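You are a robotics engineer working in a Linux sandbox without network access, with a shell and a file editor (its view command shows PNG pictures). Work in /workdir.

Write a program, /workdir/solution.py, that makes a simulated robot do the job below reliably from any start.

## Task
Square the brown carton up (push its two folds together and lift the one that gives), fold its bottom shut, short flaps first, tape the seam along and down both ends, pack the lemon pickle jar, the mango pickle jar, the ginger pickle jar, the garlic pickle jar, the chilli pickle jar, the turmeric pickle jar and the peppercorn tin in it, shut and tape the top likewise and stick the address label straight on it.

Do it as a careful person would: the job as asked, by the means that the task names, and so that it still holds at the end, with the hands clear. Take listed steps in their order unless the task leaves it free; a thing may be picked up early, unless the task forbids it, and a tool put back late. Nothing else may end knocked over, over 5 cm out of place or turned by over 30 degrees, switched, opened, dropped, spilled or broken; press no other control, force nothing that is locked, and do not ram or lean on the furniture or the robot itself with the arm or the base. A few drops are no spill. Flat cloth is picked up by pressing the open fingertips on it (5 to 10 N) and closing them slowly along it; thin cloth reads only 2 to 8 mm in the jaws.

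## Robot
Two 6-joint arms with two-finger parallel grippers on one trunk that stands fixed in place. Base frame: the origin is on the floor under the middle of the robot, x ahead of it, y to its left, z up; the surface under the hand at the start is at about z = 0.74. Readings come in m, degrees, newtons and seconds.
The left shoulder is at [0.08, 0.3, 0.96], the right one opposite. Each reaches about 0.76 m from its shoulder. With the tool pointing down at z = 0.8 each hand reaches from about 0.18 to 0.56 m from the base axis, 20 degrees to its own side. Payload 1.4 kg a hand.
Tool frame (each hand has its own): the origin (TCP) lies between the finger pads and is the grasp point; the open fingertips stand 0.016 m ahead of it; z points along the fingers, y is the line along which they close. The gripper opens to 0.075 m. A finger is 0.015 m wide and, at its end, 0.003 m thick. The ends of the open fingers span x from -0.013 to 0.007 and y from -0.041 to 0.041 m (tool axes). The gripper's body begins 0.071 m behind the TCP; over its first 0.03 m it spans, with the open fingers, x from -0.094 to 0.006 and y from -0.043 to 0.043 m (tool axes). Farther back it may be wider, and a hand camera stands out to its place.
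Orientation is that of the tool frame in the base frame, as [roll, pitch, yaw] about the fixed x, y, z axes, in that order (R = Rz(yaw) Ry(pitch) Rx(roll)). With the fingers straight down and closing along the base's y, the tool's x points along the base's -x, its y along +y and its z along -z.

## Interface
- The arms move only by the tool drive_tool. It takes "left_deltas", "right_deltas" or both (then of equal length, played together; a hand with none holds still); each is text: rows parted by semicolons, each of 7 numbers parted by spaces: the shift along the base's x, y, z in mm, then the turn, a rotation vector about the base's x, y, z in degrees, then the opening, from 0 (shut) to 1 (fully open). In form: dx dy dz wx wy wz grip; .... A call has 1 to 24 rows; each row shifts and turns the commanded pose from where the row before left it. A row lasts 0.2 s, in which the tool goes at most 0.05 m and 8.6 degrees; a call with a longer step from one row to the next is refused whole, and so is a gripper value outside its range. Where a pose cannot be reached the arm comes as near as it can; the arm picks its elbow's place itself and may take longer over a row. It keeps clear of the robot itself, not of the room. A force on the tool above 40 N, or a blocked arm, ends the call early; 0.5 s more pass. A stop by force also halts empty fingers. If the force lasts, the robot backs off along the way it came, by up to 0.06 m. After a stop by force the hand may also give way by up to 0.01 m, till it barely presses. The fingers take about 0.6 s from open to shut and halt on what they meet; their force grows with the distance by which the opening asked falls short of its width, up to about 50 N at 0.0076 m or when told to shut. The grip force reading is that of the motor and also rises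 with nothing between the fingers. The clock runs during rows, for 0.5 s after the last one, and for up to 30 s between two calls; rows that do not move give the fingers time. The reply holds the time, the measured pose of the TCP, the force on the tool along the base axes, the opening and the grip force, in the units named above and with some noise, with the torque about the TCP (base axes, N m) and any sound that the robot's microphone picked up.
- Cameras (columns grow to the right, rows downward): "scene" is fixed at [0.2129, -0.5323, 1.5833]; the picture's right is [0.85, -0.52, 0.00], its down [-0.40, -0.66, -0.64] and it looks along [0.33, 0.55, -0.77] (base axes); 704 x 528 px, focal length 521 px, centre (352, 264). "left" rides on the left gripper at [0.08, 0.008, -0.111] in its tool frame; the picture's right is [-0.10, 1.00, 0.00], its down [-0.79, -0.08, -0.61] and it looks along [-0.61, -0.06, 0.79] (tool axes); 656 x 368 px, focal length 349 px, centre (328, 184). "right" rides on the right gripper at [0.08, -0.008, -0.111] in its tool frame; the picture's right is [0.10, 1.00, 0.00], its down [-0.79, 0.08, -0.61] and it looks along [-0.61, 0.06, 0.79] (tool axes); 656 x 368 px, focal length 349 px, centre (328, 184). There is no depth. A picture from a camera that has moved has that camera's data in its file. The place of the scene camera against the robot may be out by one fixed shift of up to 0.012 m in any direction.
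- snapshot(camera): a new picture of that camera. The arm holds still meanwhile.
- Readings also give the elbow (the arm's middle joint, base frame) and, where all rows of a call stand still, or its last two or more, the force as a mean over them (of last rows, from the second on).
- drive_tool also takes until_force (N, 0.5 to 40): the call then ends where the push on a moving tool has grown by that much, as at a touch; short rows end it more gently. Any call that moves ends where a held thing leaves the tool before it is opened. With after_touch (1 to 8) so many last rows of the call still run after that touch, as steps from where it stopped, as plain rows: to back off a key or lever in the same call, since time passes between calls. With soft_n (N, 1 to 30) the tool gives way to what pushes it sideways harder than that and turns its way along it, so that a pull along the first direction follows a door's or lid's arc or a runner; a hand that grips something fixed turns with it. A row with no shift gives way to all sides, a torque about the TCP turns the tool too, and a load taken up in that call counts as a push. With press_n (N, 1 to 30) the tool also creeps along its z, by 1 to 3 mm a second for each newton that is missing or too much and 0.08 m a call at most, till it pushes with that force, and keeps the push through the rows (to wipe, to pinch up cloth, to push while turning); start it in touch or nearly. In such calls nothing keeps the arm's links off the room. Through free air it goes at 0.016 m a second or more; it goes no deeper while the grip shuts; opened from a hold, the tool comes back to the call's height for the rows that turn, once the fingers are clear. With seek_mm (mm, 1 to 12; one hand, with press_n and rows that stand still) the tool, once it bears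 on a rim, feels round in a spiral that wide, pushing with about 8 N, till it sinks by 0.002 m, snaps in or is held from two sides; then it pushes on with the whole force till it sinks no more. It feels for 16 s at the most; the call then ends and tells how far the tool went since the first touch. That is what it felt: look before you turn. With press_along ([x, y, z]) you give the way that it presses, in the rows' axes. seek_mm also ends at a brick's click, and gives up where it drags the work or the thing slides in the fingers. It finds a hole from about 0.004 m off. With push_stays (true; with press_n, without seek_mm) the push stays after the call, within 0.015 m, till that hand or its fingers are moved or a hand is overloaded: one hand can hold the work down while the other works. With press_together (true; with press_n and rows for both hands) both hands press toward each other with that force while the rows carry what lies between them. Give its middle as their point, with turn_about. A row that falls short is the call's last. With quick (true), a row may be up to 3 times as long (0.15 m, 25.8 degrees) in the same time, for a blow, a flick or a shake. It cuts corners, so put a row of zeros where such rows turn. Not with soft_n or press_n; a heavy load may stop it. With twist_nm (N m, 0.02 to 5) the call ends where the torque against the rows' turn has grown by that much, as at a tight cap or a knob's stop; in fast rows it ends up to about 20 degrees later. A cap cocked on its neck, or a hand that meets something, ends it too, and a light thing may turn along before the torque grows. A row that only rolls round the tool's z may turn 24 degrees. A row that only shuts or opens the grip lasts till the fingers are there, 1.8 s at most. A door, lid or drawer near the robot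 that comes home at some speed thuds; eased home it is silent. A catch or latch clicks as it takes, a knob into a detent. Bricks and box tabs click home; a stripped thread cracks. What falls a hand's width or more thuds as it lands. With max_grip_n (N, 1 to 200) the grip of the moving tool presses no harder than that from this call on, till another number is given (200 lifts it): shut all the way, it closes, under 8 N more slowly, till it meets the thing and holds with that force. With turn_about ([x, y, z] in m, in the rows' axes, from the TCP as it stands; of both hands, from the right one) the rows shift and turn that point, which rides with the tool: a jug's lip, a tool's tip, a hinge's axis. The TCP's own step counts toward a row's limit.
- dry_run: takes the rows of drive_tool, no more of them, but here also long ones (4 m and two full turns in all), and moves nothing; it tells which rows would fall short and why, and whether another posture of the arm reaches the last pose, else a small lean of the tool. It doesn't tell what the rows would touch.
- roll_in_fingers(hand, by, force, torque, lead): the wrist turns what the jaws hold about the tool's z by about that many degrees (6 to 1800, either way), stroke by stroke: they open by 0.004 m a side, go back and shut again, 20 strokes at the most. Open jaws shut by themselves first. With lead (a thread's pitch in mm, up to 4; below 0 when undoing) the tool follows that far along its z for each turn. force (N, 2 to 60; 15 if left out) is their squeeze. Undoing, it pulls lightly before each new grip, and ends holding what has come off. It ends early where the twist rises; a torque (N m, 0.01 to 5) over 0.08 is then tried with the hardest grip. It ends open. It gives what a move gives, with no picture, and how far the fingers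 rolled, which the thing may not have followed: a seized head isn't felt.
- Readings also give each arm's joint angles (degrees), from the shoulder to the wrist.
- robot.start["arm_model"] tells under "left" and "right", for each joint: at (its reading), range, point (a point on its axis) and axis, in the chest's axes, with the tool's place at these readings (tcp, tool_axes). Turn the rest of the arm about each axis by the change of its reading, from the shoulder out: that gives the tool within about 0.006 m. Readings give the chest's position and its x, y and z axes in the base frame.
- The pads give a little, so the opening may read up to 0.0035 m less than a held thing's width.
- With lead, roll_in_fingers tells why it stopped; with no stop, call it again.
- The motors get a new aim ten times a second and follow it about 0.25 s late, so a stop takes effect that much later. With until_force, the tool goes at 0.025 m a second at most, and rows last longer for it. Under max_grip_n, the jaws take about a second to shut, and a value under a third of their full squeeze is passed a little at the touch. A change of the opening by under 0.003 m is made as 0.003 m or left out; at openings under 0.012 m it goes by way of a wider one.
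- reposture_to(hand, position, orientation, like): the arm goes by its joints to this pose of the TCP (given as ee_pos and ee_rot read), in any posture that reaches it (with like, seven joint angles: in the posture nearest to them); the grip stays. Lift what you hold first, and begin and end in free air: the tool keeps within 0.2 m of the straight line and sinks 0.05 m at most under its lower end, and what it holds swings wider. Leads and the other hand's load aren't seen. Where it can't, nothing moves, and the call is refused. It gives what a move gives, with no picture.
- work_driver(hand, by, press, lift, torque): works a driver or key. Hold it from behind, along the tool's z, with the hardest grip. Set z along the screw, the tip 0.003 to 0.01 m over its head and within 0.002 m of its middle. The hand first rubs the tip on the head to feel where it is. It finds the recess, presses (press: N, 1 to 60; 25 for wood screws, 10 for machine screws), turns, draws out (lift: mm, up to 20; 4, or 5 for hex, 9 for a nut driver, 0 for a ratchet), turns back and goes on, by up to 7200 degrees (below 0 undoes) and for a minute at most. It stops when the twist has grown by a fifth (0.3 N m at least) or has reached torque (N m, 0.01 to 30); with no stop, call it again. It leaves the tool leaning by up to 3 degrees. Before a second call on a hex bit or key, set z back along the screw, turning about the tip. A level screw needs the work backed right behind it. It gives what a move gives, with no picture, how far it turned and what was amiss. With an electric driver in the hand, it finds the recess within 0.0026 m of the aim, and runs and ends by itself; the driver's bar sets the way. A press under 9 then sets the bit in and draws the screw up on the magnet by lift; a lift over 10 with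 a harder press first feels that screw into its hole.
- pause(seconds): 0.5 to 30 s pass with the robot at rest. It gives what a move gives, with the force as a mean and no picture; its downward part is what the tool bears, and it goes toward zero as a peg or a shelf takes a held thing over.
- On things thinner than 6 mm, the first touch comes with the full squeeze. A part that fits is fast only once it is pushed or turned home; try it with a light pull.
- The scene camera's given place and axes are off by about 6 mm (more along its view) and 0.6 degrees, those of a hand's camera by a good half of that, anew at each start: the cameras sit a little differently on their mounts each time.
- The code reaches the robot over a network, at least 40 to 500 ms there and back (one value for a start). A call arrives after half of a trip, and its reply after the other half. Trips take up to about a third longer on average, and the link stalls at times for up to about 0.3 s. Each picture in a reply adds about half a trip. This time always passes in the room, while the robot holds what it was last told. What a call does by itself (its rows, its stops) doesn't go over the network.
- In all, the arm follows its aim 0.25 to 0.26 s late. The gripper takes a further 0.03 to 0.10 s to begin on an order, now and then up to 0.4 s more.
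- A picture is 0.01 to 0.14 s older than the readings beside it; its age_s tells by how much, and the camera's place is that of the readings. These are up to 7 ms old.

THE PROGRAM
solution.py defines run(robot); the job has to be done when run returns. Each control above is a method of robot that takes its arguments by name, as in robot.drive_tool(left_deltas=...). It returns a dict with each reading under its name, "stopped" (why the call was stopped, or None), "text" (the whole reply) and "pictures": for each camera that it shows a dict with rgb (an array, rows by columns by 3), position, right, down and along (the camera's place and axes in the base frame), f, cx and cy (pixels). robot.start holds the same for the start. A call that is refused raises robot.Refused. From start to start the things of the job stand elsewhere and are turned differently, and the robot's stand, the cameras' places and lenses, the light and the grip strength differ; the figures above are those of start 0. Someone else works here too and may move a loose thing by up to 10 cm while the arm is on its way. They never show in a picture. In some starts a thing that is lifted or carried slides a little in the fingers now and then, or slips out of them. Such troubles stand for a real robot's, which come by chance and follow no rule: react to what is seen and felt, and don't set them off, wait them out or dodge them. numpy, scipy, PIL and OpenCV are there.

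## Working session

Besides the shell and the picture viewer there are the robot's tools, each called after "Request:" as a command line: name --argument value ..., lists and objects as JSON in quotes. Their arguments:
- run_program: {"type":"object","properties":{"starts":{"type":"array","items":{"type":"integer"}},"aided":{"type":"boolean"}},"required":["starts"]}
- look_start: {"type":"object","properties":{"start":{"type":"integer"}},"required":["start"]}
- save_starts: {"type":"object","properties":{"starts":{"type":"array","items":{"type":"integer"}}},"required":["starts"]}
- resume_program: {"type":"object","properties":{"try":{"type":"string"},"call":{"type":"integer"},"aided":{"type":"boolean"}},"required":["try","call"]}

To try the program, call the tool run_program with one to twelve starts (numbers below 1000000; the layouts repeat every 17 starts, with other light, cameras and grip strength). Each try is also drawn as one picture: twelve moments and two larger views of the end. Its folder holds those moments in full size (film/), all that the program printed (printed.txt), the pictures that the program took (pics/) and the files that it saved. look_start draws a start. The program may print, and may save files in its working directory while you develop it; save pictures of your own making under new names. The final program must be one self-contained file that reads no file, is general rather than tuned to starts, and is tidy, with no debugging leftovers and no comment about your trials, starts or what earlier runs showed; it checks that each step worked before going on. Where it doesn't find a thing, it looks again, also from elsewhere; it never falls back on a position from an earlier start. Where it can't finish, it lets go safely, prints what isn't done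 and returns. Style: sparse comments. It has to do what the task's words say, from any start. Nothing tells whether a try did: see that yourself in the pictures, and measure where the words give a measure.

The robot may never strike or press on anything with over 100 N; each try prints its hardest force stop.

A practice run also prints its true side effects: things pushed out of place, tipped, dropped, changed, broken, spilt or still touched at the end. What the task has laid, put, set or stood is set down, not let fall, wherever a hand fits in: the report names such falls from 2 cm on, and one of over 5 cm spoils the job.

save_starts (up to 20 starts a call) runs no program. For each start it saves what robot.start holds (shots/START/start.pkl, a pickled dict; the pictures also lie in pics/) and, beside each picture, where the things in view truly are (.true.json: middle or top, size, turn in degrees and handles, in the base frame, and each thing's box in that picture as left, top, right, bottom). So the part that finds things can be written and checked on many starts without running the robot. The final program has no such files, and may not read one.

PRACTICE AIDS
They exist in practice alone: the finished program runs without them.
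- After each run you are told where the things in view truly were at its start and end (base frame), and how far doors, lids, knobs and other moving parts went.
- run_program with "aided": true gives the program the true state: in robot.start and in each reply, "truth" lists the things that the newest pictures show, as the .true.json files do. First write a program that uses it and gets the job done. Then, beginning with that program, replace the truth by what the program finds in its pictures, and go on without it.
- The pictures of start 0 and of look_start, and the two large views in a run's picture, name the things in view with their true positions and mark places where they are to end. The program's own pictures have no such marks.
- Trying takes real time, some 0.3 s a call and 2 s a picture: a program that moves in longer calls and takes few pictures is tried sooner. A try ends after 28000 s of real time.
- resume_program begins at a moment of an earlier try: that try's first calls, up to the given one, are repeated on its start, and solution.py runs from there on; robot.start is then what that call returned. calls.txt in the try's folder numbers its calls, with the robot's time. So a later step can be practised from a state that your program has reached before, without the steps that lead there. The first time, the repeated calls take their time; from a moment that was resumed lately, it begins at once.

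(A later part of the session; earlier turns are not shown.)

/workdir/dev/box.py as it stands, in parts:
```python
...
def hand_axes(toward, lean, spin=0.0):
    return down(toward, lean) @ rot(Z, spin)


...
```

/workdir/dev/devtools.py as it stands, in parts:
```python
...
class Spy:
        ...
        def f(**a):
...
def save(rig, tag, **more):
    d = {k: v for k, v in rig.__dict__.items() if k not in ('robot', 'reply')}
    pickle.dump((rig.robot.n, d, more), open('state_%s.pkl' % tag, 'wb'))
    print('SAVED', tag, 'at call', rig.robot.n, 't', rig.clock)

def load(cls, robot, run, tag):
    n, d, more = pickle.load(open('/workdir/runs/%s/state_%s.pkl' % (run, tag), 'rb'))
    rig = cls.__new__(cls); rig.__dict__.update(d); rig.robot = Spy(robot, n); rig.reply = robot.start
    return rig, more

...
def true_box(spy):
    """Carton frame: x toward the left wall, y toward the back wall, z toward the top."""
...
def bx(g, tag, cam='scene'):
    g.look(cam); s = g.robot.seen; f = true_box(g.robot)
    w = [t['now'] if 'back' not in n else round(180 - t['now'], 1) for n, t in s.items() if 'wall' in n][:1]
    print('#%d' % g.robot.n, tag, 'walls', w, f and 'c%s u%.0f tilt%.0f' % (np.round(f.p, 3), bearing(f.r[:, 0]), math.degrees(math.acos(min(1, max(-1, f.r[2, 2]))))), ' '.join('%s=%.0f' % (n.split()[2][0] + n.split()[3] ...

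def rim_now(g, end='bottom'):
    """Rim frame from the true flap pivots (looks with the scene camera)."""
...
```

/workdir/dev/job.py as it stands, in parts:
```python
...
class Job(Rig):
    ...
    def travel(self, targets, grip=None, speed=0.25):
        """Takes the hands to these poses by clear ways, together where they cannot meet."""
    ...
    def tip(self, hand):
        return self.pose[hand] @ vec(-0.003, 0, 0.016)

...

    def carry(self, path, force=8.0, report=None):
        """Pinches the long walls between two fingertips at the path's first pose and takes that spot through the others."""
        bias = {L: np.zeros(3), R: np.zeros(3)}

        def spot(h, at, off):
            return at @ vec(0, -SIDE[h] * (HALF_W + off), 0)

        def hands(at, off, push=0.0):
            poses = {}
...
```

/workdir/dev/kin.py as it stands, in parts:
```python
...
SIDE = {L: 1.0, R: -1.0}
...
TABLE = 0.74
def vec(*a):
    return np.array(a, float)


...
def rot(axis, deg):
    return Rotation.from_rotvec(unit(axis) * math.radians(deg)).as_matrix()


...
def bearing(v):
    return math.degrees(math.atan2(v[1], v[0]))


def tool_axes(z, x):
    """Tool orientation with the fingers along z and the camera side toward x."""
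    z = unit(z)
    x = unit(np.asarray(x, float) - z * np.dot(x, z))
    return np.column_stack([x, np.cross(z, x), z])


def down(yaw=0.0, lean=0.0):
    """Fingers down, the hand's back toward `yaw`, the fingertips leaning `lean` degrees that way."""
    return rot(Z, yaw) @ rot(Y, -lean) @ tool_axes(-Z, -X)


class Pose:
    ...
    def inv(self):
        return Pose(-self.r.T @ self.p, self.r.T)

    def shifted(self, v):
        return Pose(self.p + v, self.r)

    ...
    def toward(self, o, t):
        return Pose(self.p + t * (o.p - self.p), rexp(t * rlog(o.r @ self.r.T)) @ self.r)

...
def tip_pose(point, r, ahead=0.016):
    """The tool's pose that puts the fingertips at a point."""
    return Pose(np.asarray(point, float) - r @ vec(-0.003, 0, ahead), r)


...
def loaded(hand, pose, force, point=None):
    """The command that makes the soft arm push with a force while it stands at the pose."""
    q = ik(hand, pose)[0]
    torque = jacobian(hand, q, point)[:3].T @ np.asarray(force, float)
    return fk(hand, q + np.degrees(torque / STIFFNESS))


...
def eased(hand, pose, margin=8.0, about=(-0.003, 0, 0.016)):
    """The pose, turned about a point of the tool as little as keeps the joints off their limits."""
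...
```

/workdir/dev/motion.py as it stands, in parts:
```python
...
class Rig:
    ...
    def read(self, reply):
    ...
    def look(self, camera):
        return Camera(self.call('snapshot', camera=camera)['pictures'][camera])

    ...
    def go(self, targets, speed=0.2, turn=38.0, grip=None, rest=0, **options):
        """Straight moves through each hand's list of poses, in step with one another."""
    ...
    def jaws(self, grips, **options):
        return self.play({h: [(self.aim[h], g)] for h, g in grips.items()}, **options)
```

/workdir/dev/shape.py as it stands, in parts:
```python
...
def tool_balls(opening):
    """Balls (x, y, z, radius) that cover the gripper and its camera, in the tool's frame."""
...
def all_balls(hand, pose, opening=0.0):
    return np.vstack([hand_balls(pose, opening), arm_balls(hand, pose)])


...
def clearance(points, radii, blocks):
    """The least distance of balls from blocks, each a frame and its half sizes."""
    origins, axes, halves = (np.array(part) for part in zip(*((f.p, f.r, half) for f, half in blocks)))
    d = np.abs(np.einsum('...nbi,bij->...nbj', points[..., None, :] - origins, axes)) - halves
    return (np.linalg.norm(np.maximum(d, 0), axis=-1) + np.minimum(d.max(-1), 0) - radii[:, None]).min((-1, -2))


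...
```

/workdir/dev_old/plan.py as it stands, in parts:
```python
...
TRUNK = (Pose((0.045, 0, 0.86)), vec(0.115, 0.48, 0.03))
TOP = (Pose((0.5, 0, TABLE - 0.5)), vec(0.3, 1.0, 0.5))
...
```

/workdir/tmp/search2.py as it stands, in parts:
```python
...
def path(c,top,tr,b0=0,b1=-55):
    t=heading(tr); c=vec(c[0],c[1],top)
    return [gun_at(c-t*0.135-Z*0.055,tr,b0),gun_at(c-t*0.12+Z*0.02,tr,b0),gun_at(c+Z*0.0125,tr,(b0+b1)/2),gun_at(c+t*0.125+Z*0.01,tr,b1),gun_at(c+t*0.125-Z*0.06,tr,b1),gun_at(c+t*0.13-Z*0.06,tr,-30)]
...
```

Request:
resume_program --try "055_start6" --call 269 --aided true

```text
start 6: the program ran to its end; ended at 504 s after 90 calls; force stops 0; side effects: pc mango on the floor; pc mango was dropped, not set down; picture: runs/062_start6/film.png
truly, at the start (base frame, m): brown carton middle [0.435, 0.03, 0.742], turned -90.0 degrees; lemon pickle jar middle [0.26, 0.24, 0.775], turned -124.0 degrees; brown carton inside top [0.393, 0.03, 0.823], turned -90.0 degrees; mango pickle jar middle [0.376, 0.186, 0.775], turned -51.0 degrees; ginger pickle jar middle [0.609, 0.344, 0.775], turned -44.0 degrees; garlic pickle jar middle [0.402, 0.403, 0.775], turned 85.0 degrees; chilli pickle jar middle [0.565, 0.22, 0.775], turned 149.0 degrees; turmeric pickle jar middle [0.604, 0.131, 0.775], turned -24.0 degrees; peppercorn tin middle [0.643, 0.263, 0.766], turned 78.0 degrees; address label middle [0.65, -0.31, 0.815], turned -90.0 degrees; brown carton back bottom flap middle [0.346, -0.13, 0.751], turned to 0.0 degrees (shut 90.0, open 0.0); brown carton front bottom flap middle [0.346, 0.03, 0.742], turned to 0.0 degrees (shut 90.0, open 0.0); brown carton left bottom flap middle [0.35, 0.06, 0.748], turned to 0.0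 degrees (shut 90.0, open 0.0); brown carton right bottom flap middle [0.35, -0.16, 0.745], turned to -0.0 degrees (shut 90.0, open 0.0); brown carton back wall middle [0.435, -0.13, 0.751], turned to 178.0 degrees (shut 90.0, open 0.0); brown carton left wall middle [0.435, 0.06, 0.748], turned to 2.0 degrees (shut 90.0, open 0.0)
truly, at the end (base frame, m): brown carton middle [0.391, -0.131, 0.869], turned -36.0 degrees; lemon pickle jar middle [0.26, 0.24, 0.775], turned -124.0 degrees; brown carton inside top [0.44, -0.065, 0.911], turned -36.0 degrees; garlic pickle jar middle [0.402, 0.403, 0.775], turned 85.0 degrees; chilli pickle jar middle [0.565, 0.22, 0.775], turned 149.0 degrees; turmeric pickle jar middle [0.604, 0.131, 0.775], turned -24.0 degrees; peppercorn tin middle [0.643, 0.263, 0.766], turned 78.0 degrees; address label middle [0.65, -0.31, 0.815], turned -90.0 degrees; brown carton back wall middle [0.488, 0.001, 0.869], turned to 90.0 degrees (shut 90.0, open 0.0); brown carton front top flap middle [0.391, -0.131, 0.78], turned to 0.2 degrees (shut 90.0, open 0.0); brown carton back top flap middle [0.488, 0.001, 0.78], turned to 0.8 degrees (shut 90.0, open 0.0); brown carton back bottom flap middle [0.464, -0.032, 0.917], turned to 90.4 degrees (shut 90.0, open 0.0); brown carton front bottom flap middle [0.415, -0.098, 0.917], turned to 90.5 degrees (shut 90.0, open 0.0); brown carton left bottom flap middle [0.382, -0.023, 0.908], turned to 97.1 degrees (shut 90.0, open 0.0); brown carton right bottom flap middle [0.497, -0.108, 0.907], turned to 98.6 degrees (shut 90.0, open 0.0); brown carton left wall middle [0.35, 0.001, 0.869], turned to 90.0 degrees (shut 90.0, open 0.0)
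truly, parts that move: brown carton back bottom flap turns from 90 (shut) to 0 (open) degrees: 0 at the start, 0 to 90.9 on the way, 90.4 at the end; brown carton front bottom flap turns from 90 (shut) to 0 (open) degrees: 0 at the start, 0 to 90.7 on the way, 90.5 at the end; brown carton left bottom flap turns from 90 (shut) to 0 (open) degrees: 0 at the start, 0 to 99.5 on the way, 97.1 at the end; brown carton right bottom flap turns from 90 (shut) to 0 (open) degrees: -0 at the start, -0 to 99.3 on the way, 98.6 at the end; brown carton back wall turns from 90 (shut) to 0 (open) degrees: 178 at the start, 90 to 178 on the way, 90 at the end; brown carton left wall turns from 90 (shut) to 0 (open) degrees: 2 at the start, 2 to 90 on the way, 90 at the end; brown carton left top flap turns from 90 (shut) to 0 (open) degrees: 1 at the start, 1 to 1 on the way, 1 at the end; brown carton back top flap turns from 90 (shut) to 0 (open) degrees: 1.1 at the start, 0.3 to 1.3 on the way, 0.8 at the end
(106, 58, 160) (-96, 62, 118) up 1 | l slip 8 y91 n[0.36 0.52 0.77] | r slip 13 y-83 n[0.25 0.46 0.85]
(110, 62, 170) (-84, 62, 115) up 0 | l slip 16 y92 n[0.37 0.49 0.79] | r slip 14 y-82 n[0.04 0.55 0.84]
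(110, 62, 195) (-84, 62, 90) up -0 | l slip 12 y92 n[0.54 0.3  0.79] | r slip 13 y-80 n[-0.16  0.52  0.84]
(110, 62, 220) (-84, 62, 65) up 0 | l slip 21 y91 n[ 0.58 -0.02  0.82] | r slip 15 y-80 n[-0.31  0.41  0.86]
(110, 62, 245) (-84, 62, 40) up 1 | l slip 23 y90 n[ 0.51 -0.26  0.82] | r slip 19 y-79 n[-0.43  0.25  0.87]
(110, 62, 270) (-84, 62, 15) up -0 | l slip 32 y88 n[ 0.32 -0.45  0.83] | r slip 18 y-78 n[-0.49  0.06  0.87]
(110, 62, 295) (-84, 62, -10) up 1 | l slip 33 y85 n[ 0.09 -0.54  0.84] | r slip 21 y-78 n[-0.46 -0.17  0.87]
(110, 62, 320) (-84, 62, -35) up 5 | l slip 20 y84 n[-0.13 -0.53  0.84] | r slip 16 y-77 n[-0.33 -0.37  0.87]
(110, 62, 345) (-84, 62, -60) up 0 | l slip 15 y84 n[-0.31 -0.48  0.82] | r slip 10 y-76 n[-0.1  -0.52  0.85]
(110, 62, 370) (-84, 62, -85) up 0 | l slip 14 y85 n[-0.48 -0.32  0.81] | r slip 13 y-76 n[ 0.14 -0.52  0.84]
```

```bash
cd /workdir; cat > solution.py <<'E'
import sys; sys.path.insert(0,'/workdir/dev')
from job import *
from devtools import *
def run(robot):
    g,m=load(Job,robot,'055_start6','taped'); box=m['box']; goal=Pose((0.45,-0.055,box.p[2]),rot(Z,146))
    o={L:(106,58,160),R:(-96,62,118)}; bias={L:0.008*Z,R:0.008*Z}
    def hands(b,z,off,F=0):
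        return {h:loaded(h,eased(h,tip_pose(b@vec(0,-SIDE[h]*(0.08+off),0)*vec(1,1,0)+z*Z,hand_axes(bearing(b.r[:,0])+o[h][0],*o[h][1:])),8),SIDE[h]*F*b.r[:,1]).shifted(bias[h]) for h in (L,R)}
    g.travel(hands(box,0.85,0.025),grip={L:0,R:0})
    for F,how in ((8,0),(8,0),(8,1),(12,0),(16,0),(20,0),(8,0),(8,0),(5,0),(8,1)):
        to=box.toward(goal,0.6)
        g.go(hands(box,0.85,0.004),speed=0.08); g.go(hands(to,0.85,0.004,F+8*how),speed=0.1); g.go(hands(to,0.85,0.004,F),speed=0.1,rest=1); g.look('scene'); f=true_box(g.robot); p0={h:f.inv()@g.tip(h) for h in (L,R)}
        g.go(hands(to,0.876,0.004,F),speed=0.05,rest=2); g.look('scene'); f=true_box(g.robot)
        print(F,how,'up %.0f'%((f.p[2]-0.869)*1000),*['| %s slip %.0f y%.0f F%s'%(h[0],1000*(p0[h]-f.inv()@g.tip(h))[2],1000*(f.inv()@g.tip(h))[1],np.round(box.r.T@g.force[h],1)) for h in (L,R)])
        g.go(hands(to,0.846,0.004,F),speed=0.06); box=rim_now(g); g.go(hands(box,0.85,0.025),speed=0.1)
E
```

```text
(no output)
```

Request:
resume_program --try "055_start6" --call 269 --aided true

```text
start 6: the program ran to its end; ended at 507 s after 91 calls; force stops 0; side effects: pc mango on the floor; pc mango was dropped, not set down; picture: runs/063_start6/film.png
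truly, at the start (base frame, m): brown carton middle [0.435, 0.03, 0.742], turned -90.0 degrees; lemon pickle jar middle [0.26, 0.24, 0.775], turned -124.0 degrees; brown carton inside top [0.393, 0.03, 0.823], turned -90.0 degrees; mango pickle jar middle [0.376, 0.186, 0.775], turned -51.0 degrees; ginger pickle jar middle [0.609, 0.344, 0.775], turned -44.0 degrees; garlic pickle jar middle [0.402, 0.403, 0.775], turned 85.0 degrees; chilli pickle jar middle [0.565, 0.22, 0.775], turned 149.0 degrees; turmeric pickle jar middle [0.604, 0.131, 0.775], turned -24.0 degrees; peppercorn tin middle [0.643, 0.263, 0.766], turned 78.0 degrees; address label middle [0.65, -0.31, 0.815], turned -90.0 degrees; brown carton back bottom flap middle [0.346, -0.13, 0.751], turned to 0.0 degrees (shut 90.0, open 0.0); brown carton front bottom flap middle [0.346, 0.03, 0.742], turned to 0.0 degrees (shut 90.0, open 0.0); brown carton left bottom flap middle [0.35, 0.06, 0.748], turned to 0.0 degrees (shut 90.0, open 0.0); brown carton right bottom flap middle [0.35, -0.16, 0.745], turned to -0.0 degrees (shut 90.0, open 0.0); brown carton back wall middle [0.435, -0.13, 0.751], turned to 178.0 degrees (shut 90.0, open 0.0); brown carton left wall middle [0.435, 0.06, 0.748], turned to 2.0 degrees (shut 90.0, open 0.0)
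truly, at the end (base frame, m): brown carton middle [0.382, -0.116, 0.869], turned -43.0 degrees; brown carton inside top [0.438, -0.056, 0.911], turned -43.0 degrees; garlic pickle jar middle [0.402, 0.403, 0.775], turned 85.0 degrees; turmeric pickle jar middle [0.604, 0.131, 0.775], turned -24.0 degrees; peppercorn tin middle [0.643, 0.263, 0.766], turned 78.0 degrees; address label middle [0.65, -0.31, 0.815], turned -90.0 degrees; brown carton back wall middle [0.493, 0.004, 0.869], turned to 90.0 degrees (shut 90.0, open 0.0); brown carton back bottom flap middle [0.466, -0.026, 0.917], turned to 90.3 degrees (shut 90.0, open 0.0); brown carton front top flap middle [0.382, -0.116, 0.78], turned to 0.3 degrees (shut 90.0, open 0.0); brown carton back top flap middle [0.493, 0.004, 0.78], turned to 0.8 degrees (shut 90.0, open 0.0); brown carton front bottom flap middle [0.41, -0.086, 0.917], turned to 90.4 degrees (shut 90.0, open 0.0); brown carton left bottom flap middle [0.385, -0.007, 0.908], turned to 97.1 degrees (shut 90.0, open 0.0); brown carton right bottom flap middle [0.49, -0.105, 0.907], turned to 98.7 degrees (shut 90.0, open 0.0); brown carton left wall middle [0.356, 0.02, 0.869], turned to 90.0 degrees (shut 90.0, open 0.0); brown carton right wall middle [0.52, -0.132, 0.869], turned to 90.0 degrees (shut 90.0, open 0.0); brown carton left top flap middle [0.356, 0.02, 0.784], turned to 0.9 degrees (shut 90.0, open 0.0)
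truly, parts that move: brown carton back bottom flap turns from 90 (shut) to 0 (open) degrees: 0 at the start, 0 to 90.9 on the way, 90.3 at the end; brown carton front bottom flap turns from 90 (shut) to 0 (open) degrees: 0 at the start, 0 to 90.7 on the way, 90.4 at the end; brown carton left bottom flap turns from 90 (shut) to 0 (open) degrees: 0 at the start, 0 to 99.5 on the way, 97.1 at the end; brown carton right bottom flap turns from 90 (shut) to 0 (open) degrees: -0 at the start, -0 to 99.3 on the way, 98.7 at the end; brown carton back wall turns from 90 (shut) to 0 (open) degrees: 178 at the start, 90 to 178 on the way, 90 at the end; brown carton left wall turns from 90 (shut) to 0 (open) degrees: 2 at the start, 2 to 90 on the way, 90 at the end; brown carton left top flap turns from 90 (shut) to 0 (open) degrees: 1 at the start, 0.9 to 1 on the way, 0.9 at the end; brown carton back top flap turns from 90 (shut) to 0 (open) degrees: 1.1 at the start, 0.6 to 1.1 on the way, 0.8 at the end
8 0 up 3 | l slip 1 y91 F[ -2.2 -10.   -2.6] | r slip 19 y-83 F[ 0.2  8.5 -4. ]
8 0 up -0 | l slip 13 y91 F[-1.  -8.7 -2.8] | r slip 22 y-83 F[ 0.5  8.2 -3.5]
8 1 up 5 | l slip 2 y91 F[-0.9 -7.9 -2.3] | r slip 17 y-84 F[ 1.6  8.4 -4.2]
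12 0 up 10 | l slip 0 y90 F[ -3.2 -13.1  -1.8] | r slip 13 y-83 F[ 1.7 10.1 -4.5]
16 0 up 17 | l slip 1 y89 F[ -1.2 -13.6  -1.9] | r slip 1 y-83 F[ 0.6 13.1 -5.1]
20 0 up 12 | l slip 1 y88 F[ -0.2 -13.6  -0.8] | r slip 1 y-83 F[ 1.3 13.6 -7.1]
8 0 up 10 | l slip 0 y91 F[-1.3 -9.  -2. ] | r slip 12 y-84 F[ 0.2  7.8 -4.6]
8 0 up 9 | l slip 0 y91 F[-3.  -9.8 -1.9] | r slip 13 y-84 F[ 0.4  7.6 -4.8]
5 0 up 0 | l slip 16 y92 F[-2.1 -7.1 -1.6] | r slip 21 y-84 F[ 0.6  5.7 -3.3]
8 1 up 1 | l slip 12 y91 F[-1.9 -9.  -2.2] | r slip 20 y-83 F[ 0.9  7.8 -3.7]
```

```bash
cd /workdir; cat > solution.py <<'E'
import sys; sys.path.insert(0,'/workdir/dev')
from job import *
from devtools import *
def run(robot):
    g,m=load(Job,robot,'055_start6','taped'); box=m['box']; goal=Pose((0.455,-0.06,0),rot(Z,146))
    o={L:(112,58,270),R:(-84,58,90)}; bias={L:0.008*Z,R:0.008*Z}; low={}
    def hands(b,off,F=0):
        out={}
        for h in (L,R):
            r=hand_axes(bearing(b.r[:,0])+o[h][0],*o[h][1:]); low[h]=vec(-0.003,-0.0375*np.sign(r[2,1]),0.016)
            pt=b@vec(0,-SIDE[h]*(0.08+off),0)
            out[h]=loaded(h,eased(h,Pose(pt-r@low[h],r),8,low[h]),SIDE[h]*F*b.r[:,1],pt).shifted(bias[h])
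        return out
    def at(f,x,z): return Pose(f@vec(x,0,0)*vec(1,1,0)+z*Z,f.r)
    def tips(b):
        g.look('scene'); f=true_box(g.robot); up=b.r.T@f.r[:,2]; t={h:g.pose[h]@low[h] for h in (L,R)}
        print('#%d'%g.robot.n,'c',np.round(f.p,3),'turn %.0f'%math.degrees(math.atan2(up[0],-up[2])),'y',np.round(b.r.T@f.r[:,1],2),*[np.round(f.inv()@t[h]*1000) for h in (L,R)],'z %.3f %.3f'%(t[L][2],t[R][2]),'F %.0f %.0f'%tuple(g.force[h]@b.r[:,1] for h in (L,R)))
    a=at(box,0.075,0.882)
    g.travel(hands(a,0.03),grip={L:1,R:1}); g.go(hands(a,0.004),speed=0.08); g.go(hands(a,0.004,8),speed=0.08); tips(a)
    for b in [at(box.toward(goal,0.3),0.07,0.91),at(box.toward(goal,0.7),0.04,0.95),at(goal,0,0.99),at(goal,-0.03,0.96),at(goal,-0.05,0.925)]:
        g.go(hands(b,0.004,8),speed=0.08); tips(b)
    g.go(hands(b,0.03),speed=0.08); tips(b)
E
```

```text
(no output)
```

Request:
resume_program --try "055_start6" --call 269 --aided true

```text
start 6: the program ran to its end; ended at 423 s after 16 calls; force stops 0; side effects: pc mango on the floor; pc mango was dropped, not set down; picture: runs/064_start6/film.png
truly, at the start (base frame, m): brown carton middle [0.435, 0.03, 0.742], turned -90.0 degrees; lemon pickle jar middle [0.26, 0.24, 0.775], turned -124.0 degrees; brown carton inside top [0.393, 0.03, 0.823], turned -90.0 degrees; mango pickle jar middle [0.376, 0.186, 0.775], turned -51.0 degrees; ginger pickle jar middle [0.609, 0.344, 0.775], turned -44.0 degrees; garlic pickle jar middle [0.402, 0.403, 0.775], turned 85.0 degrees; chilli pickle jar middle [0.565, 0.22, 0.775], turned 149.0 degrees; turmeric pickle jar middle [0.604, 0.131, 0.775], turned -24.0 degrees; peppercorn tin middle [0.643, 0.263, 0.766], turned 78.0 degrees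; address label middle [0.65, -0.31, 0.815], turned -90.0 degrees; brown carton back bottom flap middle [0.346, -0.13, 0.751], turned to 0.0 degrees (shut 90.0, open 0.0); brown carton front bottom flap middle [0.346, 0.03, 0.742], turned to 0.0 degrees (shut 90.0, open 0.0); brown carton left bottom flap middle [0.35, 0.06, 0.748], turned to 0.0 degrees (shut 90.0, open 0.0); brown carton right bottom flap middle [0.35, -0.16, 0.745], turned to -0.0 degrees (shut 90.0, open 0.0); brown carton back wall middle [0.435, -0.13, 0.751], turned to 178.0 degrees (shut 90.0, open 0.0); brown carton left wall middle [0.435, 0.06, 0.748], turned to 2.0 degrees (shut 90.0, open 0.0)
truly, at the end (base frame, m): brown carton middle [0.432, -0.153, 0.853], turned 51.0 degrees; mango pickle jar middle [0.23, 0.473, 0.025], turned -90.0 degrees; ginger pickle jar middle [0.609, 0.344, 0.775], turned -44.0 degrees; garlic pickle jar middle [0.402, 0.403, 0.775], turned 85.0 degrees; chilli pickle jar middle [0.565, 0.22, 0.775], turned 149.0 degrees; turmeric pickle jar middle [0.604, 0.131, 0.775], turned -24.0 degrees; peppercorn tin middle [0.643, 0.263, 0.766], turned 78.0 degrees; address label middle [0.65, -0.31, 0.815], turned -90.0 degrees; brown carton left wall middle [0.477, -0.085, 0.965], turned to 90.0 degrees (shut 90.0, open 0.0); brown carton left bottom flap middle [0.509, -0.107, 0.925], turned to 97.7 degrees (shut 90.0, open 0.0); brown carton back wall middle [0.522, -0.017, 0.854], turned to 90.0 degrees (shut 90.0, open 0.0); brown carton front bottom flap middle [0.494, -0.146, 0.854], turned to 90.6 degrees (shut 90.0, open 0.0); brown carton back bottom flap middle [0.539, -0.077, 0.854], turned to 90.7 degrees (shut 90.0, open 0.0); brown carton left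 top flap middle [0.406, -0.038, 0.965], turned to 1.0 degrees (shut 90.0, open 0.0); brown carton back top flap middle [0.447, 0.032, 0.854], turned to 0.8 degrees (shut 90.0, open 0.0); brown carton front top flap middle [0.358, -0.104, 0.853], turned to 0.6 degrees (shut 90.0, open 0.0)
truly, parts that move: brown carton back bottom flap turns from 90 (shut) to 0 (open) degrees: 0 at the start, 0 to 90.9 on the way, 90.7 at the end; brown carton front bottom flap turns from 90 (shut) to 0 (open) degrees: 0 at the start, 0 to 90.7 on the way, 90.6 at the end; brown carton left bottom flap turns from 90 (shut) to 0 (open) degrees: 0 at the start, 0 to 99.5 on the way, 97.7 at the end; brown carton right bottom flap turns from 90 (shut) to 0 (open) degrees: -0 at the start, -0 to 99.3 on the way, 98.7 at the end; brown carton back wall turns from 90 (shut) to 0 (open) degrees: 178 at the start, 90 to 178 on the way, 90 at the end; brown carton left wall turns from 90 (shut) to 0 (open) degrees: 2 at the start, 2 to 90 on the way, 90 at the end; brown carton left top flap turns from 90 (shut) to 0 (open) degrees: 1 at the start, 1 to 1 on the way, 1 at the end; brown carton front top flap turns from 90 (shut) to 0 (open) degrees: 0.7 at the start, 0.6 to 0.8 on the way, 0.6 at the end
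#273 c [ 0.425 -0.065  0.869] turn 0 y [ 0.02 -1.    0.01] [ 72.  82. -16.] [ 72. -78. -23.] z 0.885 0.891 F -2 7
#275 c [ 0.432 -0.069  0.881] turn 6 y [-0.02 -1.    0.  ] [ 74.  83. -16.] [ 72. -79. -22.] z 0.905 0.911 F -5 3
#277 c [ 0.457 -0.082  0.905] turn 25 y [-0.03 -1.   -0.04] [ 78.  85. -17.] [ 76. -78. -17.] z 0.950 0.956 F -9 7
#279 c [ 0.469 -0.083  0.912] turn 64 y [-0.02 -1.   -0.04] [ 83.  85. -13.] [ 85. -78. -11.] z 0.989 0.995 F -11 8
#281 c [ 0.477 -0.084  0.88 ] turn 77 y [-0.02 -1.    0.02] [100.  86. -21.] [ 83. -78.  -9.] z 0.983 0.962 F -8 8
#283 c [ 0.477 -0.084  0.855] turn 90 y [ 0.01 -1.    0.  ] [ 91.  86. -18.] [ 81. -78.  -9.] z 0.947 0.936 F -10 9
#285 c [ 0.477 -0.085  0.855] turn 90 y [ 0.01 -1.    0.  ] [ 85. 116. -18.] [ 76. -97. -20.] z 0.940 0.930 F -2 -1
```

```bash
cd /workdir; cat > tmp/t.py <<'E'
import sys; sys.path.insert(0,'/workdir/dev')
from job import *
import itertools
# box frame: origin at the middle of the taped bottom, z toward the opening
def blocks(f,skip):
    b=[(f@Pose((s*0.108,0,0.088)),vec(0.002,0.078,0.088)) for s in (1,-1)]
    return b, [(f@Pose((0,s*0.078,0.088)),vec(0.11,0.002,0.088)) for s in (1,-1)]
res=[]
for h,sy,d,hd,cam,skew,gx,cx in itertools.product((L,R),(1,-1),(1,-1),(115,130,146),(1,-1),(-15,0,15,30,45,55),(-0.05,0,0.05),(0.40,0.45,0.49)):
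    # d: opening toward d*x when on end; the upper end is then -d*x in the box frame
    z=vec(d*math.sin(math.radians(skew)),0,-math.cos(math.radians(skew)))
    g=tip_pose(vec(-d*gx,sy*0.078,0.176-0.025),tool_axes(z,cam*X))
    worst=99;cl=1
    for t in np.linspace(0,1,5):
        a=math.radians(90*(1-t)); r=rot(Z,hd+(146-hd)*t)@rot(Y,d*90*(1-t))
        c=vec(cx,-0.07,0)*(1-t)+vec(0.46,-0.06,0)*t
        f=Pose(c-r@vec(0,0,0.048)*vec(1,1,0)+Z*(TABLE+0.11*math.sin(a)),r)
        p=f@g; q,m=ik(h,p); worst=min(worst,m)
        if worst<8: break
        b=all_balls(h,p,0.03 if t else 0.05); ends,sides=blocks(f,sy); hb=tool_balls(0.03); nf=(hb[:,2]>-0.07).sum()
        cl=min(cl,clearance(b[:,:3],b[:,3],ends+[TOP]),clearance(b[nf:,:3],b[nf:,3],sides),clearance(b[:-11,:3],b[:-11,3],[TRUNK]),clearance(b[-7:,:3],b[-7:,3],[TRUNK]))
    if worst>=8 and cl>0.005: res.append((min(worst/20,cl/0.02),worst,cl,h,sy,d,hd,cam,skew,gx,cx))
res.sort(reverse=True)
for r in res[:22]: print('%.2f m%.0f cl%.3f'%r[:3],r[3:])
E
python tmp/t.py
```

```text
0.71 m18 cl0.014 ('right', 1, -1, 115, 1, 55, 0, 0.4)
0.62 m12 cl0.019 ('right', 1, -1, 115, 1, 45, 0, 0.4)
0.62 m12 cl0.014 ('right', 1, -1, 115, 1, 55, 0, 0.45)
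```

```bash
cd /workdir; cat > tmp/t.py <<'E'
import sys; sys.path.insert(0,'/workdir/dev')
from job import *
import itertools
def blocks(f):
    return [(f@Pose((s*0.108,0,0.088)),vec(0.002,0.078,0.088)) for s in (1,-1)], [(f@Pose((0,s*0.078,0.088)),vec(0.11,0.002,0.088)) for s in (1,-1)]
hb=tool_balls(0.03); nf=(hb[:,2]>-0.07).sum()
def score(h,g,d,t,hd,cx,cy):
    a=math.radians(90*(1-t)); r=rot(Z,hd)@rot(Y,d*90*(1-t))
    f=Pose(vec(cx,cy,0)-r@vec(0,0,0.048)*vec(1,1,0)+Z*(TABLE+0.11*math.sin(a)),r)
    p=f@g; q,m=ik(h,p)
    if m<5: return m/20-1
    b=all_balls(h,p,0.03 if t else 0.05); ends,sides=blocks(f)
    return min(m/20,min(clearance(b[:,:3],b[:,3],ends+[TOP]),clearance(b[nf:,:3],b[nf:,3],sides),clearance(b[:-11,:3],b[:-11,3],[TRUNK]),clearance(b[-7:,:3],b[-7:,3],[TRUNK]))/0.02)
res=[]
for h,sy,d,cam,skew,gx in itertools.product((L,R),(1,-1),(1,-1),(1,-1),(-20,0,15,30,45,55),(-0.05,0,0.05)):
    z=vec(d*math.sin(math.radians(skew)),0,-math.cos(math.radians(skew)))
    g=tip_pose(vec(-d*gx,sy*0.078,0.176-0.022),tool_axes(z,cam*X))
    s0=max((score(h,g,d,0,hd,cx,-0.07),hd,cx) for hd in (105,115,130,146,160) for cx in (0.38,0.42,0.46,0.5))
    if s0[0]<0.5: continue
    s1=max((score(h,g,d,1,hd,cx,cy),hd,cx,cy) for hd in (90,105,115,130,146,160) for cx in (0.38,0.42,0.46) for cy in (-0.06,0))
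    res.append((min(s0[0],s1[0]),h,sy,d,cam,skew,gx,np.round(s0,2),np.round(s1,2),round(score(h,g,d,0,146,0.47,-0.07),2),round(score(h,g,d,1,146,0.46,-0.06),2)))
res.sort(key=lambda r:-r[0])
for r in res[:22]: print('%.2f'%r[0],*r[1:])
E
python tmp/t.py
```

```text
1.38 right 1 1 -1 30 0.05 [  1.38 146.     0.5 ] [  1.38 105.     0.46   0.  ] 1.37 -1.87
1.32 right 1 -1 1 30 -0.05 [  1.32 105.     0.38] [  1.32 146.     0.46   0.  ] -4.34 1.32
1.23 right -1 1 -1 30 0.05 [  1.23 160.     0.46] [ 1.38 90.    0.38  0.  ] -0.91 -3.55
1.10 right 1 -1 1 30 0 [  1.1  105.     0.38] [ 1.65e+00  1.46e+02  4.60e-01 -6.00e-02] -4.27 1.65
0.98 right 1 1 -1 45 0 [  0.98 146.     0.5 ] [ 9.80e-01  1.05e+02  4.60e-01 -6.00e-02] 0.98 -2.23
0.98 right 1 -1 1 45 0 [  0.98 105.     0.46] [  0.98 146.     0.46   0.  ] -3.54 0.98
0.98 right -1 1 -1 45 0 [  0.98 160.     0.46] [ 9.80e-01  1.05e+02  3.80e-01 -6.00e-02] 0.49 -3.61
0.88 right 1 1 -1 30 0 [  0.88 146.     0.5 ] [  1.65 105.     0.42   0.  ] -0.53 -1.61
0.87 right 1 1 1 15 0 [  0.87 160.     0.5 ] [ 1.44e+00  1.15e+02  3.80e-01 -6.00e-02] -1.31 0.26
0.83 right 1 1 1 15 0.05 [  0.83 160.     0.5 ] [  0.83 130.     0.38   0.  ] -1.31 -1.3
0.82 right -1 1 -1 30 0 [  0.82 160.     0.46] [ 1.64e+00  9.00e+01  3.80e-01 -6.00e-02] 0.27 -2.92
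0.78 right 1 1 -1 30 -0.05 [  0.78 146.     0.5 ] [  1.32 130.     0.38   0.  ] -0.72 -1.31
0.77 right 1 -1 1 55 0 [  0.77 105.     0.5 ] [  0.77 146.     0.46   0.  ] -2.97 0.77
0.77 right -1 -1 1 55 0 [  0.77 105.     0.38] [ 7.70e-01  1.46e+02  4.20e-01 -6.00e-02] -5.48 0.49
0.77 right 1 1 -1 55 0 [  0.77 130.     0.5 ] [  0.77 115.     0.42   0.  ] 0.77 -3.33
0.77 right -1 1 -1 55 0 [  0.77 146.     0.42] [ 7.7e-01  9.0e+01  4.6e-01 -6.0e-02] 0.54 -4.06
0.76 right -1 1 -1 30 -0.05 [  0.76 160.     0.5 ] [ 1.32e+00  9.00e+01  3.80e-01 -6.00e-02] -0.75 -2.37
0.75 right -1 -1 1 45 0 [  0.75 105.     0.38] [ 9.80e-01  1.46e+02  3.80e-01 -6.00e-02] -6.0 -0.79
0.75 right -1 1 1 15 0.05 [  0.75 160.     0.5 ] [ 8.30e-01  1.05e+02  3.80e-01 -6.00e-02] -2.14 -3.63
0.75 right -1 1 1 15 0 [  0.75 160.     0.5 ] [ 9.20e-01  1.05e+02  3.80e-01 -6.00e-02] -1.58 -2.97
0.73 right 1 1 -1 45 0.05 [  0.73 160.     0.46] [  0.73 115.     0.46   0.  ] 0.73 -3.01
0.73 right -1 1 -1 45 0.05 [  0.73 160.     0.5 ] [  0.73 105.     0.38   0.  ] 0.27 -4.32
```

```bash
cd /workdir; python - <<'E'
s=open('dev/job.py').read()
s=s[:s.index("    def carry(self")]+'''    def stand_on_end(self, box, goal):
        """Two finger pads pinch the long walls at one upper corner and lift it till the carton stands on the other end."""
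        axes = {L: (112, 60, 270), R: (-84, 60, 90)}
        pads = {L: vec(-0.003, 0.0375, 0.016), R: vec(-0.003, 0.0375, 0.016)}
        bias = {h: 0.008 * Z for h in axes}

        def hands(t, x, z, off=0.004, push=8.0):
            at, poses = box.toward(goal, t), {}
            for h, (toward, lean, spin) in axes.items():
                r = hand_axes(bearing(at.r[:, 0]) + toward, lean, spin)
                pads[h][1] = -0.0375 * np.sign(r[2, 1])
                point = at @ vec(x, -SIDE[h] * (HALF_W + off), z)
                pose = eased(h, Pose(point - r @ pads[h], r), 8, pads[h])
                poses[h] = loaded(h, pose, SIDE[h] * push * at.r[:, 1], point).shifted(bias[h])
            return poses

        self.travel(hands(0, 0.072, -0.034, 0.03, 0), grip={L: 1, R: 1})
        for h in axes:
            miss = box @ vec(0.072, 0, -0.034) - self.pose[h] @ pads[h]
            bias[h] = bias[h] + 0.7 * box.r @ (box.r.T @ miss * vec(1, 0, 1))
        self.go(hands(0, 0.072, -0.034, push=0), speed=0.08)
        self.go(hands(0, 0.072, -0.034), speed=0.08)
        path = [hands(*step) for step in ((0.3, 0.07, -0.005), (0.7, 0.04, 0.035), (1, 0, 0.072), (1, -0.015, 0.04), (1, -0.022, 0.005))]
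        self.go({h: [step[h] for step in path] for h in axes}, speed=0.08)
        self.go(hands(1, -0.022, 0.008, 0.03, 0), speed=0.08)
        spot = sum(self.pose[h] @ pads[h] for h in axes) / 2
        return Pose(spot * vec(1, 1, 0) + goal.r @ vec(-0.034, 0, TABLE + HALF_L), goal.r @ rot(Y, 90))

    def set_upright(self, base, goal):
        """The right hand takes the near long flap of the carton that stands on its end, and turns its opening up."""
        def hold(skew, along, deep=0.022):
            return tip_pose(vec(along, HALF_W - 0.002, WALL + FLAP - deep), tool_axes(rot(Y, -skew) @ -Z, -X))

        def carton(t, lift):
            r = rot(Z, bearing(base.r[:, 1]) - 90 + (108 - bearing(base.r[:, 1]) + 90) * t) @ rot(Y, 90 * (1 - t))
            middle = (base @ (Z * WALL / 2)) * (1 - t) + vec(0.45, -0.03, 0) * t
            return Pose((middle - r @ Z * WALL / 2) * vec(1, 1, 0) + Z * (TABLE + HALF_L * math.cos(t * math.pi / 2) + lift), r)

        grip = hold(35, -0.035)
        self.travel({R: (base @ grip).shifted(0.05 * base.r[:, 2] + 0.012 * Z)}, grip={R: 0.9})
        self.go({R: (base @ grip).shifted(0.008 * Z)}, speed=0.08)
        self.jaws({R: 0})
        print('grip', self.width[R])
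        self.go({R: [carton(t, 0.014) @ grip for t in np.linspace(0, 1, 7)] + [carton(1, 0.003) @ grip]}, speed=0.1, turn=25)
        self.jaws({R: 0.3})
        self.go({R: (carton(1, 0.006) @ hold(0, -0.02))})
        self.jaws({R: 0})
        self.go({R: Pose(goal.p * vec(1, 1, 0) + Z * (TABLE + 0.006), goal.r) @ hold(0, -0.02)}, speed=0.08, turn=25, rest=1)
        self.jaws({R: 0.5})
        self.go({R: self.aim[R].shifted(0.05 * Z)})
'''
open('dev/job.py','w').write(s)
E
cat > solution.py <<'E'
import sys; sys.path.insert(0,'/workdir/dev')
from job import *
from devtools import *
def run(robot):
    g,m=load(Job,robot,'055_start6','taped'); box=m['box']; goal=Pose((0.46,-0.06,box.p[2]),rot(Z,146))
    base=g.stand_on_end(box,goal); bx(g,'end'); f=true_box(g.robot); print(np.round(base.inv()@(f@(-0.048*Z)),3), base@(0.048*Z))
    g.blocks={'box':(base@Pose(0.088*Z),vec(0.11,0.08,0.088))}
    g.go({h:g.aim[h].shifted(-0.03*g.aim[h].r[:,2]) for h in (L,R)})
    g.travel({L:Pose((0.33,0.27,0.98),down(-10))})
    g.set_upright(base,Pose((0.47,-0.06,0),rot(Z,146))); bx(g,'up'); save(g,'upright')
E
```

```text
(no output)
```

Request:
resume_program --try "055_start6" --call 269 --aided true

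```text
start 6: the program crashed; ended at 432 s after 12 calls; force stops 0; side effects: pc mango on the floor; pc carton front bottom is still touched; pc mango was dropped, not set down; picture: runs/065_start6/film.png
truly, at the start (base frame, m): brown carton middle [0.435, 0.03, 0.742], turned -90.0 degrees; lemon pickle jar middle [0.26, 0.24, 0.775], turned -124.0 degrees; brown carton inside top [0.393, 0.03, 0.823], turned -90.0 degrees; mango pickle jar middle [0.376, 0.186, 0.775], turned -51.0 degrees; ginger pickle jar middle [0.609, 0.344, 0.775], turned -44.0 degrees; garlic pickle jar middle [0.402, 0.403, 0.775], turned 85.0 degrees; chilli pickle jar middle [0.565, 0.22, 0.775], turned 149.0 degrees; turmeric pickle jar middle [0.604, 0.131, 0.775], turned -24.0 degrees; peppercorn tin middle [0.643, 0.263, 0.766], turned 78.0 degrees; address label middle [0.65, -0.31, 0.815], turned -90.0 degrees; brown carton back bottom flap middle [0.346, -0.13, 0.751], turned to 0.0 degrees (shut 90.0, open 0.0); brown carton front bottom flap middle [0.346, 0.03, 0.742], turned to 0.0 degrees (shut 90.0, open 0.0); brown carton left bottom flap middle [0.35, 0.06, 0.748], turned to 0.0 degrees (shut 90.0, open 0.0); brown carton right bottom flap middle [0.35, -0.16, 0.745], turned to -0.0 degrees (shut 90.0, open 0.0); brown carton back wall middle [0.435, -0.13, 0.751], turned to 178.0 degrees (shut 90.0, open 0.0); brown carton left wall middle [0.435, 0.06, 0.748], turned to 2.0 degrees (shut 90.0, open 0.0)
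truly, at the end (base frame, m): brown carton middle [0.401, -0.105, 0.869], turned -35.0 degrees; lemon pickle jar middle [0.26, 0.24, 0.775], turned -124.0 degrees; brown carton inside top [0.448, -0.038, 0.911], turned -35.0 degrees; mango pickle jar middle [0.23, 0.473, 0.025], turned -90.0 degrees; ginger pickle jar middle [0.609, 0.344, 0.775], turned -44.0 degrees; garlic pickle jar middle [0.402, 0.403, 0.775], turned 85.0 degrees; chilli pickle jar middle [0.565, 0.22, 0.775], turned 149.0 degrees; turmeric pickle jar middle [0.604, 0.131, 0.775], turned -24.0 degrees; peppercorn tin middle [0.643, 0.263, 0.766], turned 78.0 degrees; address label middle [0.65, -0.31, 0.815], turned -90.0 degrees; brown carton front bottom flap middle [0.425, -0.072, 0.917], turned to 90.7 degrees (shut 90.0, open 0.0); brown carton left bottom flap middle [0.39, 0.003, 0.908], turned to 98.1 degrees (shut 90.0, open 0.0); brown carton left wall middle [0.357, 0.026, 0.869], turned to 90.0 degrees (shut 90.0, open 0.0); brown carton back bottom flap middle [0.472, -0.004, 0.917], turned to 90.8 degrees (shut 90.0, open 0.0); brown carton right bottom flap middle [0.507, -0.079, 0.907], turned to 98.7 degrees (shut 90.0, open 0.0); brown carton front top flap middle [0.402, -0.104, 0.78], turned to 1.0 degrees (shut 90.0, open 0.0)
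truly, parts that move: brown carton back bottom flap turns from 90 (shut) to 0 (open) degrees: 0 at the start, 0 to 90.9 on the way, 90.8 at the end; brown carton front bottom flap turns from 90 (shut) to 0 (open) degrees: 0 at the start, 0 to 90.7 on the way, 90.7 at the end; brown carton left bottom flap turns from 90 (shut) to 0 (open) degrees: 0 at the start, 0 to 99.5 on the way, 98.1 at the end; brown carton right bottom flap turns from 90 (shut) to 0 (open) degrees: -0 at the start, -0 to 99.3 on the way, 98.7 at the end; brown carton back wall turns from 90 (shut) to 0 (open) degrees: 178 at the start, 90 to 178 on the way, 90 at the end; brown carton left wall turns from 90 (shut) to 0 (open) degrees: 2 at the start, 2 to 90 on the way, 90 at the end; brown carton left top flap turns from 90 (shut) to 0 (open) degrees: 1 at the start, 0.9 to 1 on the way, 0.9 at the end; brown carton front top flap turns from 90 (shut) to 0 (open) degrees: 0.7 at the start, -4.2 to 1 on the way, 1 at the end
#275 end walls [90.0] c[ 0.395 -0.021  0.869] u145 tilt180 bb=91 fb=91 lb=98 rb=99 rt=1 
[-0.067  0.005  0.132] [ 0.4663 -0.0634  0.85  ]
grip 0.0
Traceback (most recent call last):
  File "solution.py", line 10, in run
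    g.set_upright(base,Pose((0.47,-0.06,0),rot(Z,146))); bx(g,'up'); save(g,'upright')
    ~~~~~~~~~~~~~^^^^^^^^^^^^^^^^^^^^^^^^^^^^^^^^^^^^^^
  File "/workdir/dev/job.py", line 108, in set_upright
    self.go({R: [carton(t, 0.014) @ grip for t in np.linspace(0, 1, 7)] + [carton(1, 0.003) @ grip]}, speed=0.1, turn=25)
    ~~~~~~~^^^^^^^^^^^^^^^^^^^^^^^^^^^^^^^^^^^^^^^^^^^^^^^^^^^^^^^^^^^^^^^^^^^^^^^^^^^^^^^^^^^^^^^^^^^^^^^^^^^^^^^^^^^^^^
  File "/workdir/dev/motion.py", line 123, in go
    return self.play(paths, **options)
           ~~~~~~~~~^^^^^^^^^^^^^^^^^^
  File "/workdir/dev/motion.py", line 70, in play
    raise Trouble('the %s hand cannot reach %s %s' % (h, pose, np.round(q)))
motion.Trouble: the right hand cannot reach Pose([ 0.4001 -0.1578  0.9488], z[ 0.612 -0.291 -0.736] x[ 0.7   -0.233  0.675]) [  44.    4.  126.   32.  -39. -122.]
```

```bash
cd /workdir; cat > tmp/lg.py <<'E'
import sys,pickle,glob; sys.path.insert(0,'/workdir/dev')
from kin import *
np.set_printoptions(precision=3,suppress=True,linewidth=170)
run=sorted(glob.glob('/workdir/runs/%s*'%sys.argv[1]))[-1]; a0,a1=int(sys.argv[2]),int(sys.argv[3])
f=open(run+'/log.pkl','rb')
while True:
    try: n,name,a,r=pickle.load(f)
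    except EOFError: break
    if a0<=n<=a1 and 'clock' in r:
        print(n,name[:5],'t%.1f'%r['clock'],*['%s%s F%s w%.3f'%(h[0],np.array(r[h+'_ee_pos']),np.round(r[h+'_wrist_force']),r[h+'_width']) for h in (L,R)],(r['stopped'] or '')[:60])
E
python tmp/lg.py 065 270 275; python tmp/lg.py 064 270 285
```

```text
270 drive t408.1 l[0.444 0.06  0.936] F[-3.  1.  1.] w0.075 r[ 0.306 -0.09   0.93 ] F[4. 0. 1.] w0.075 
271 drive t409.4 l[0.431 0.043 0.926] F[6. 1. 0.] w0.075 r[ 0.316 -0.07   0.924] F[-2. -2. -1.] w0.075 
272 drive t410.6 l[0.427 0.038 0.926] F[7. 4. 0.] w0.075 r[ 0.321 -0.069  0.927] F[-5. -3. -3.] w0.075 
273 drive t414.6 l[ 0.517 -0.007  0.974] F[2. 7. 2.] w0.075 r[ 0.425 -0.13   0.979] F[-6. -7.  4.] w0.075 
274 drive t416.6 l[0.529 0.015 0.968] F[-9.  1. -1.] w0.075 r[ 0.419 -0.153  0.965] F[ 1.  0. -1.] w0.075 
270 drive t408.1 l[0.442 0.061 0.934] F[-2.  1.  1.] w0.075 r[ 0.304 -0.087  0.929] F[4. 1. 0.] w0.075 
271 drive t409.3 l[0.427 0.045 0.923] F[11.  0. -0.] w0.075 r[ 0.316 -0.069  0.928] F[-4. -3. -1.] w0.075 
272 drive t410.8 l[0.423 0.04  0.926] F[-2.  4. -1.] w0.075 r[ 0.321 -0.067  0.932] F[-5. -5. -2.] w0.075 
274 drive t412.4 l[0.43  0.035 0.945] F[ 2.  4. -3.] w0.075 r[ 0.33  -0.074  0.951] F[-2. -2. -2.] w0.075 
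276 drive t414.4 l[0.457 0.021 0.991] F[ 8.  5. -1.] w0.075 r[ 0.363 -0.096  0.996] F[-8. -3. -3.] w0.075 
278 drive t416.5 l[0.493 0.001 1.029] F[14.  4.  1.] w0.075 r[ 0.404 -0.121  1.036] F[-6. -5. -2.] w0.075 
280 drive t418.3 l[ 0.514 -0.015  1.023] F[6. 6. 2.] w0.075 r[ 0.425 -0.136  1.002] F[-9. -4. -2.] w0.075 
282 drive t420.1 l[ 0.53  -0.024  0.986] F[9. 6. 2.] w0.075 r[ 0.444 -0.148  0.976] F[-8. -6.  1.] w0.075 
284 drive t422.3 l[0.546 0.    0.98 ] F[ 5. -1.  1.] w0.075 r[ 0.441 -0.17   0.97 ] F[ 2. -0.  0.] w0.075 
```

View /workdir/runs/065_start6/film.png

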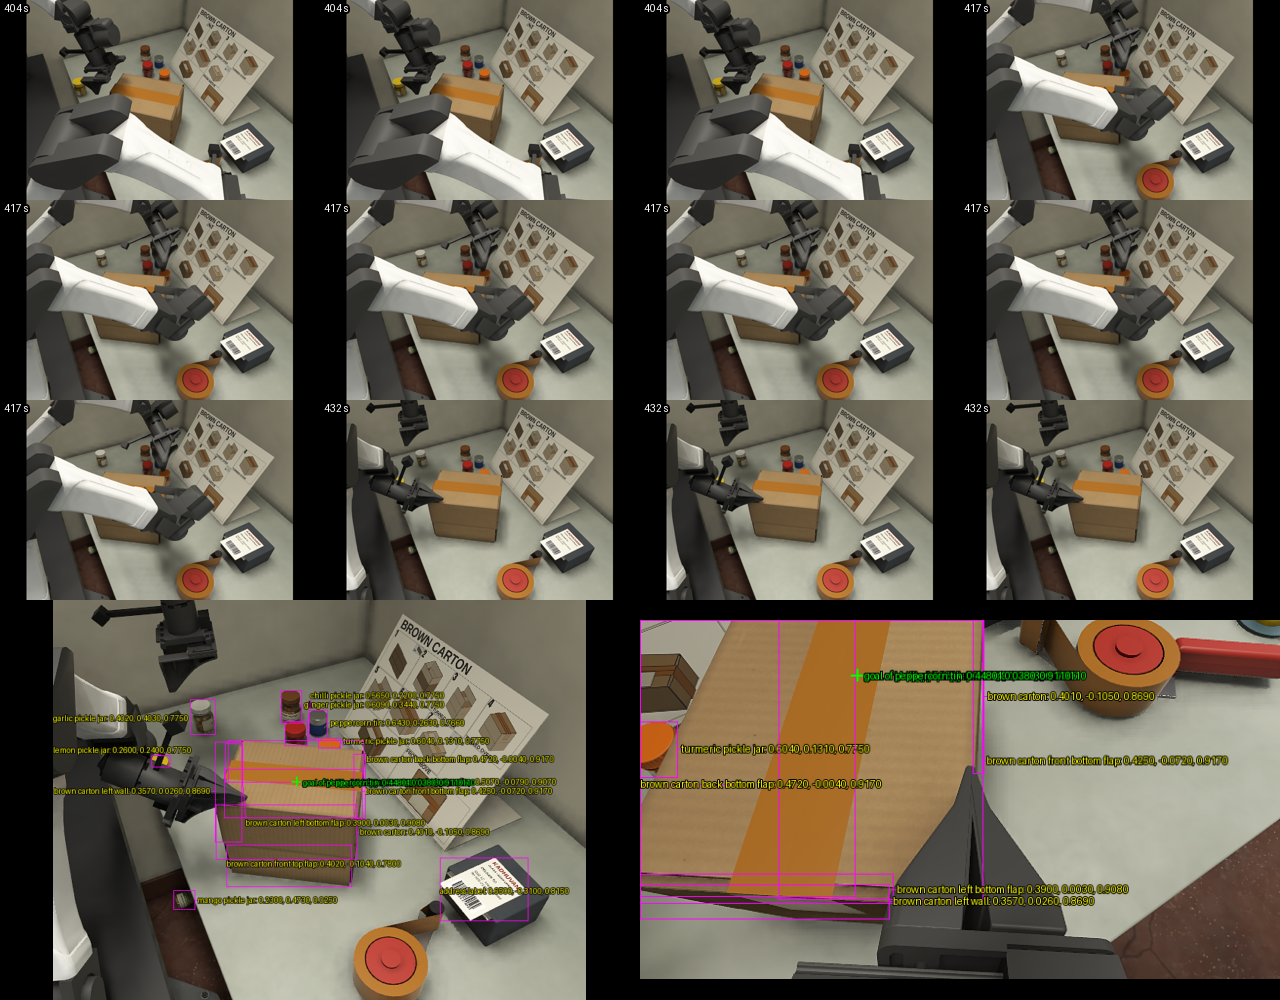

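```bash
cd /workdir; python - <<'E'
s=open('dev/job.py').read()
s=s.replace("def hands(t, x, z, off=0.004, push=8.0):","def hands(t, x, z, off=0.0, push=12.0):")
s=s.replace("""        path = [hands(*step) for step in ((0.3, 0.07, -0.005), (0.7, 0.04, 0.035), (1, 0, 0.072), (1, -0.015, 0.04), (1, -0.022, 0.005))]
        self.go({h: [step[h] for step in path] for h in axes}, speed=0.08)
""","""        for step in ((0.2, 0.07, -0.005), (0.6, 0.04, 0.035), (1, 0, 0.072), (1, -0.015, 0.04), (1, -0.022, 0.005)):
            self.go(hands(*step), speed=0.08)
            self.note({h: self.pose[h] @ pads[h] for h in axes})
""")
s=s.replace("r = rot(Z, bearing(base.r[:, 1]) - 90 + (108 - bearing(base.r[:, 1]) + 90) * t) @ rot(Y, 90 * (1 - t))","r = rot(Z, bearing(base.r[:, 2]) * (1 - t) + 108 * t) @ rot(Y, 90 * (1 - t))")
open('dev/job.py','w').write(s)
s=open('solution.py').read()
s=s.replace("    base=g.stand","""    def note(t):
        g.look('scene'); f=true_box(g.robot); b=goal; up=b.r.T@f.r[:,2]
        print('#%d'%g.robot.n,'c',np.round(f.p,3),'turn %.0f'%math.degrees(math.atan2(up[0],-up[2])),'y',np.round(b.r.T@f.r[:,1],2),*[np.round(f.inv()@t[h]*1000) for h in (L,R)],'z %.3f %.3f'%(t[L][2],t[R][2]),'F %.0f %.0f'%tuple(g.force[h]@b.r[:,1] for h in (L,R)))
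    g.note=note
    base=g.stand""").replace("save(g,'upright')","del g.note; save(g,'upright')")
open('solution.py','w').write(s)
E
```

```text
(no output)
```

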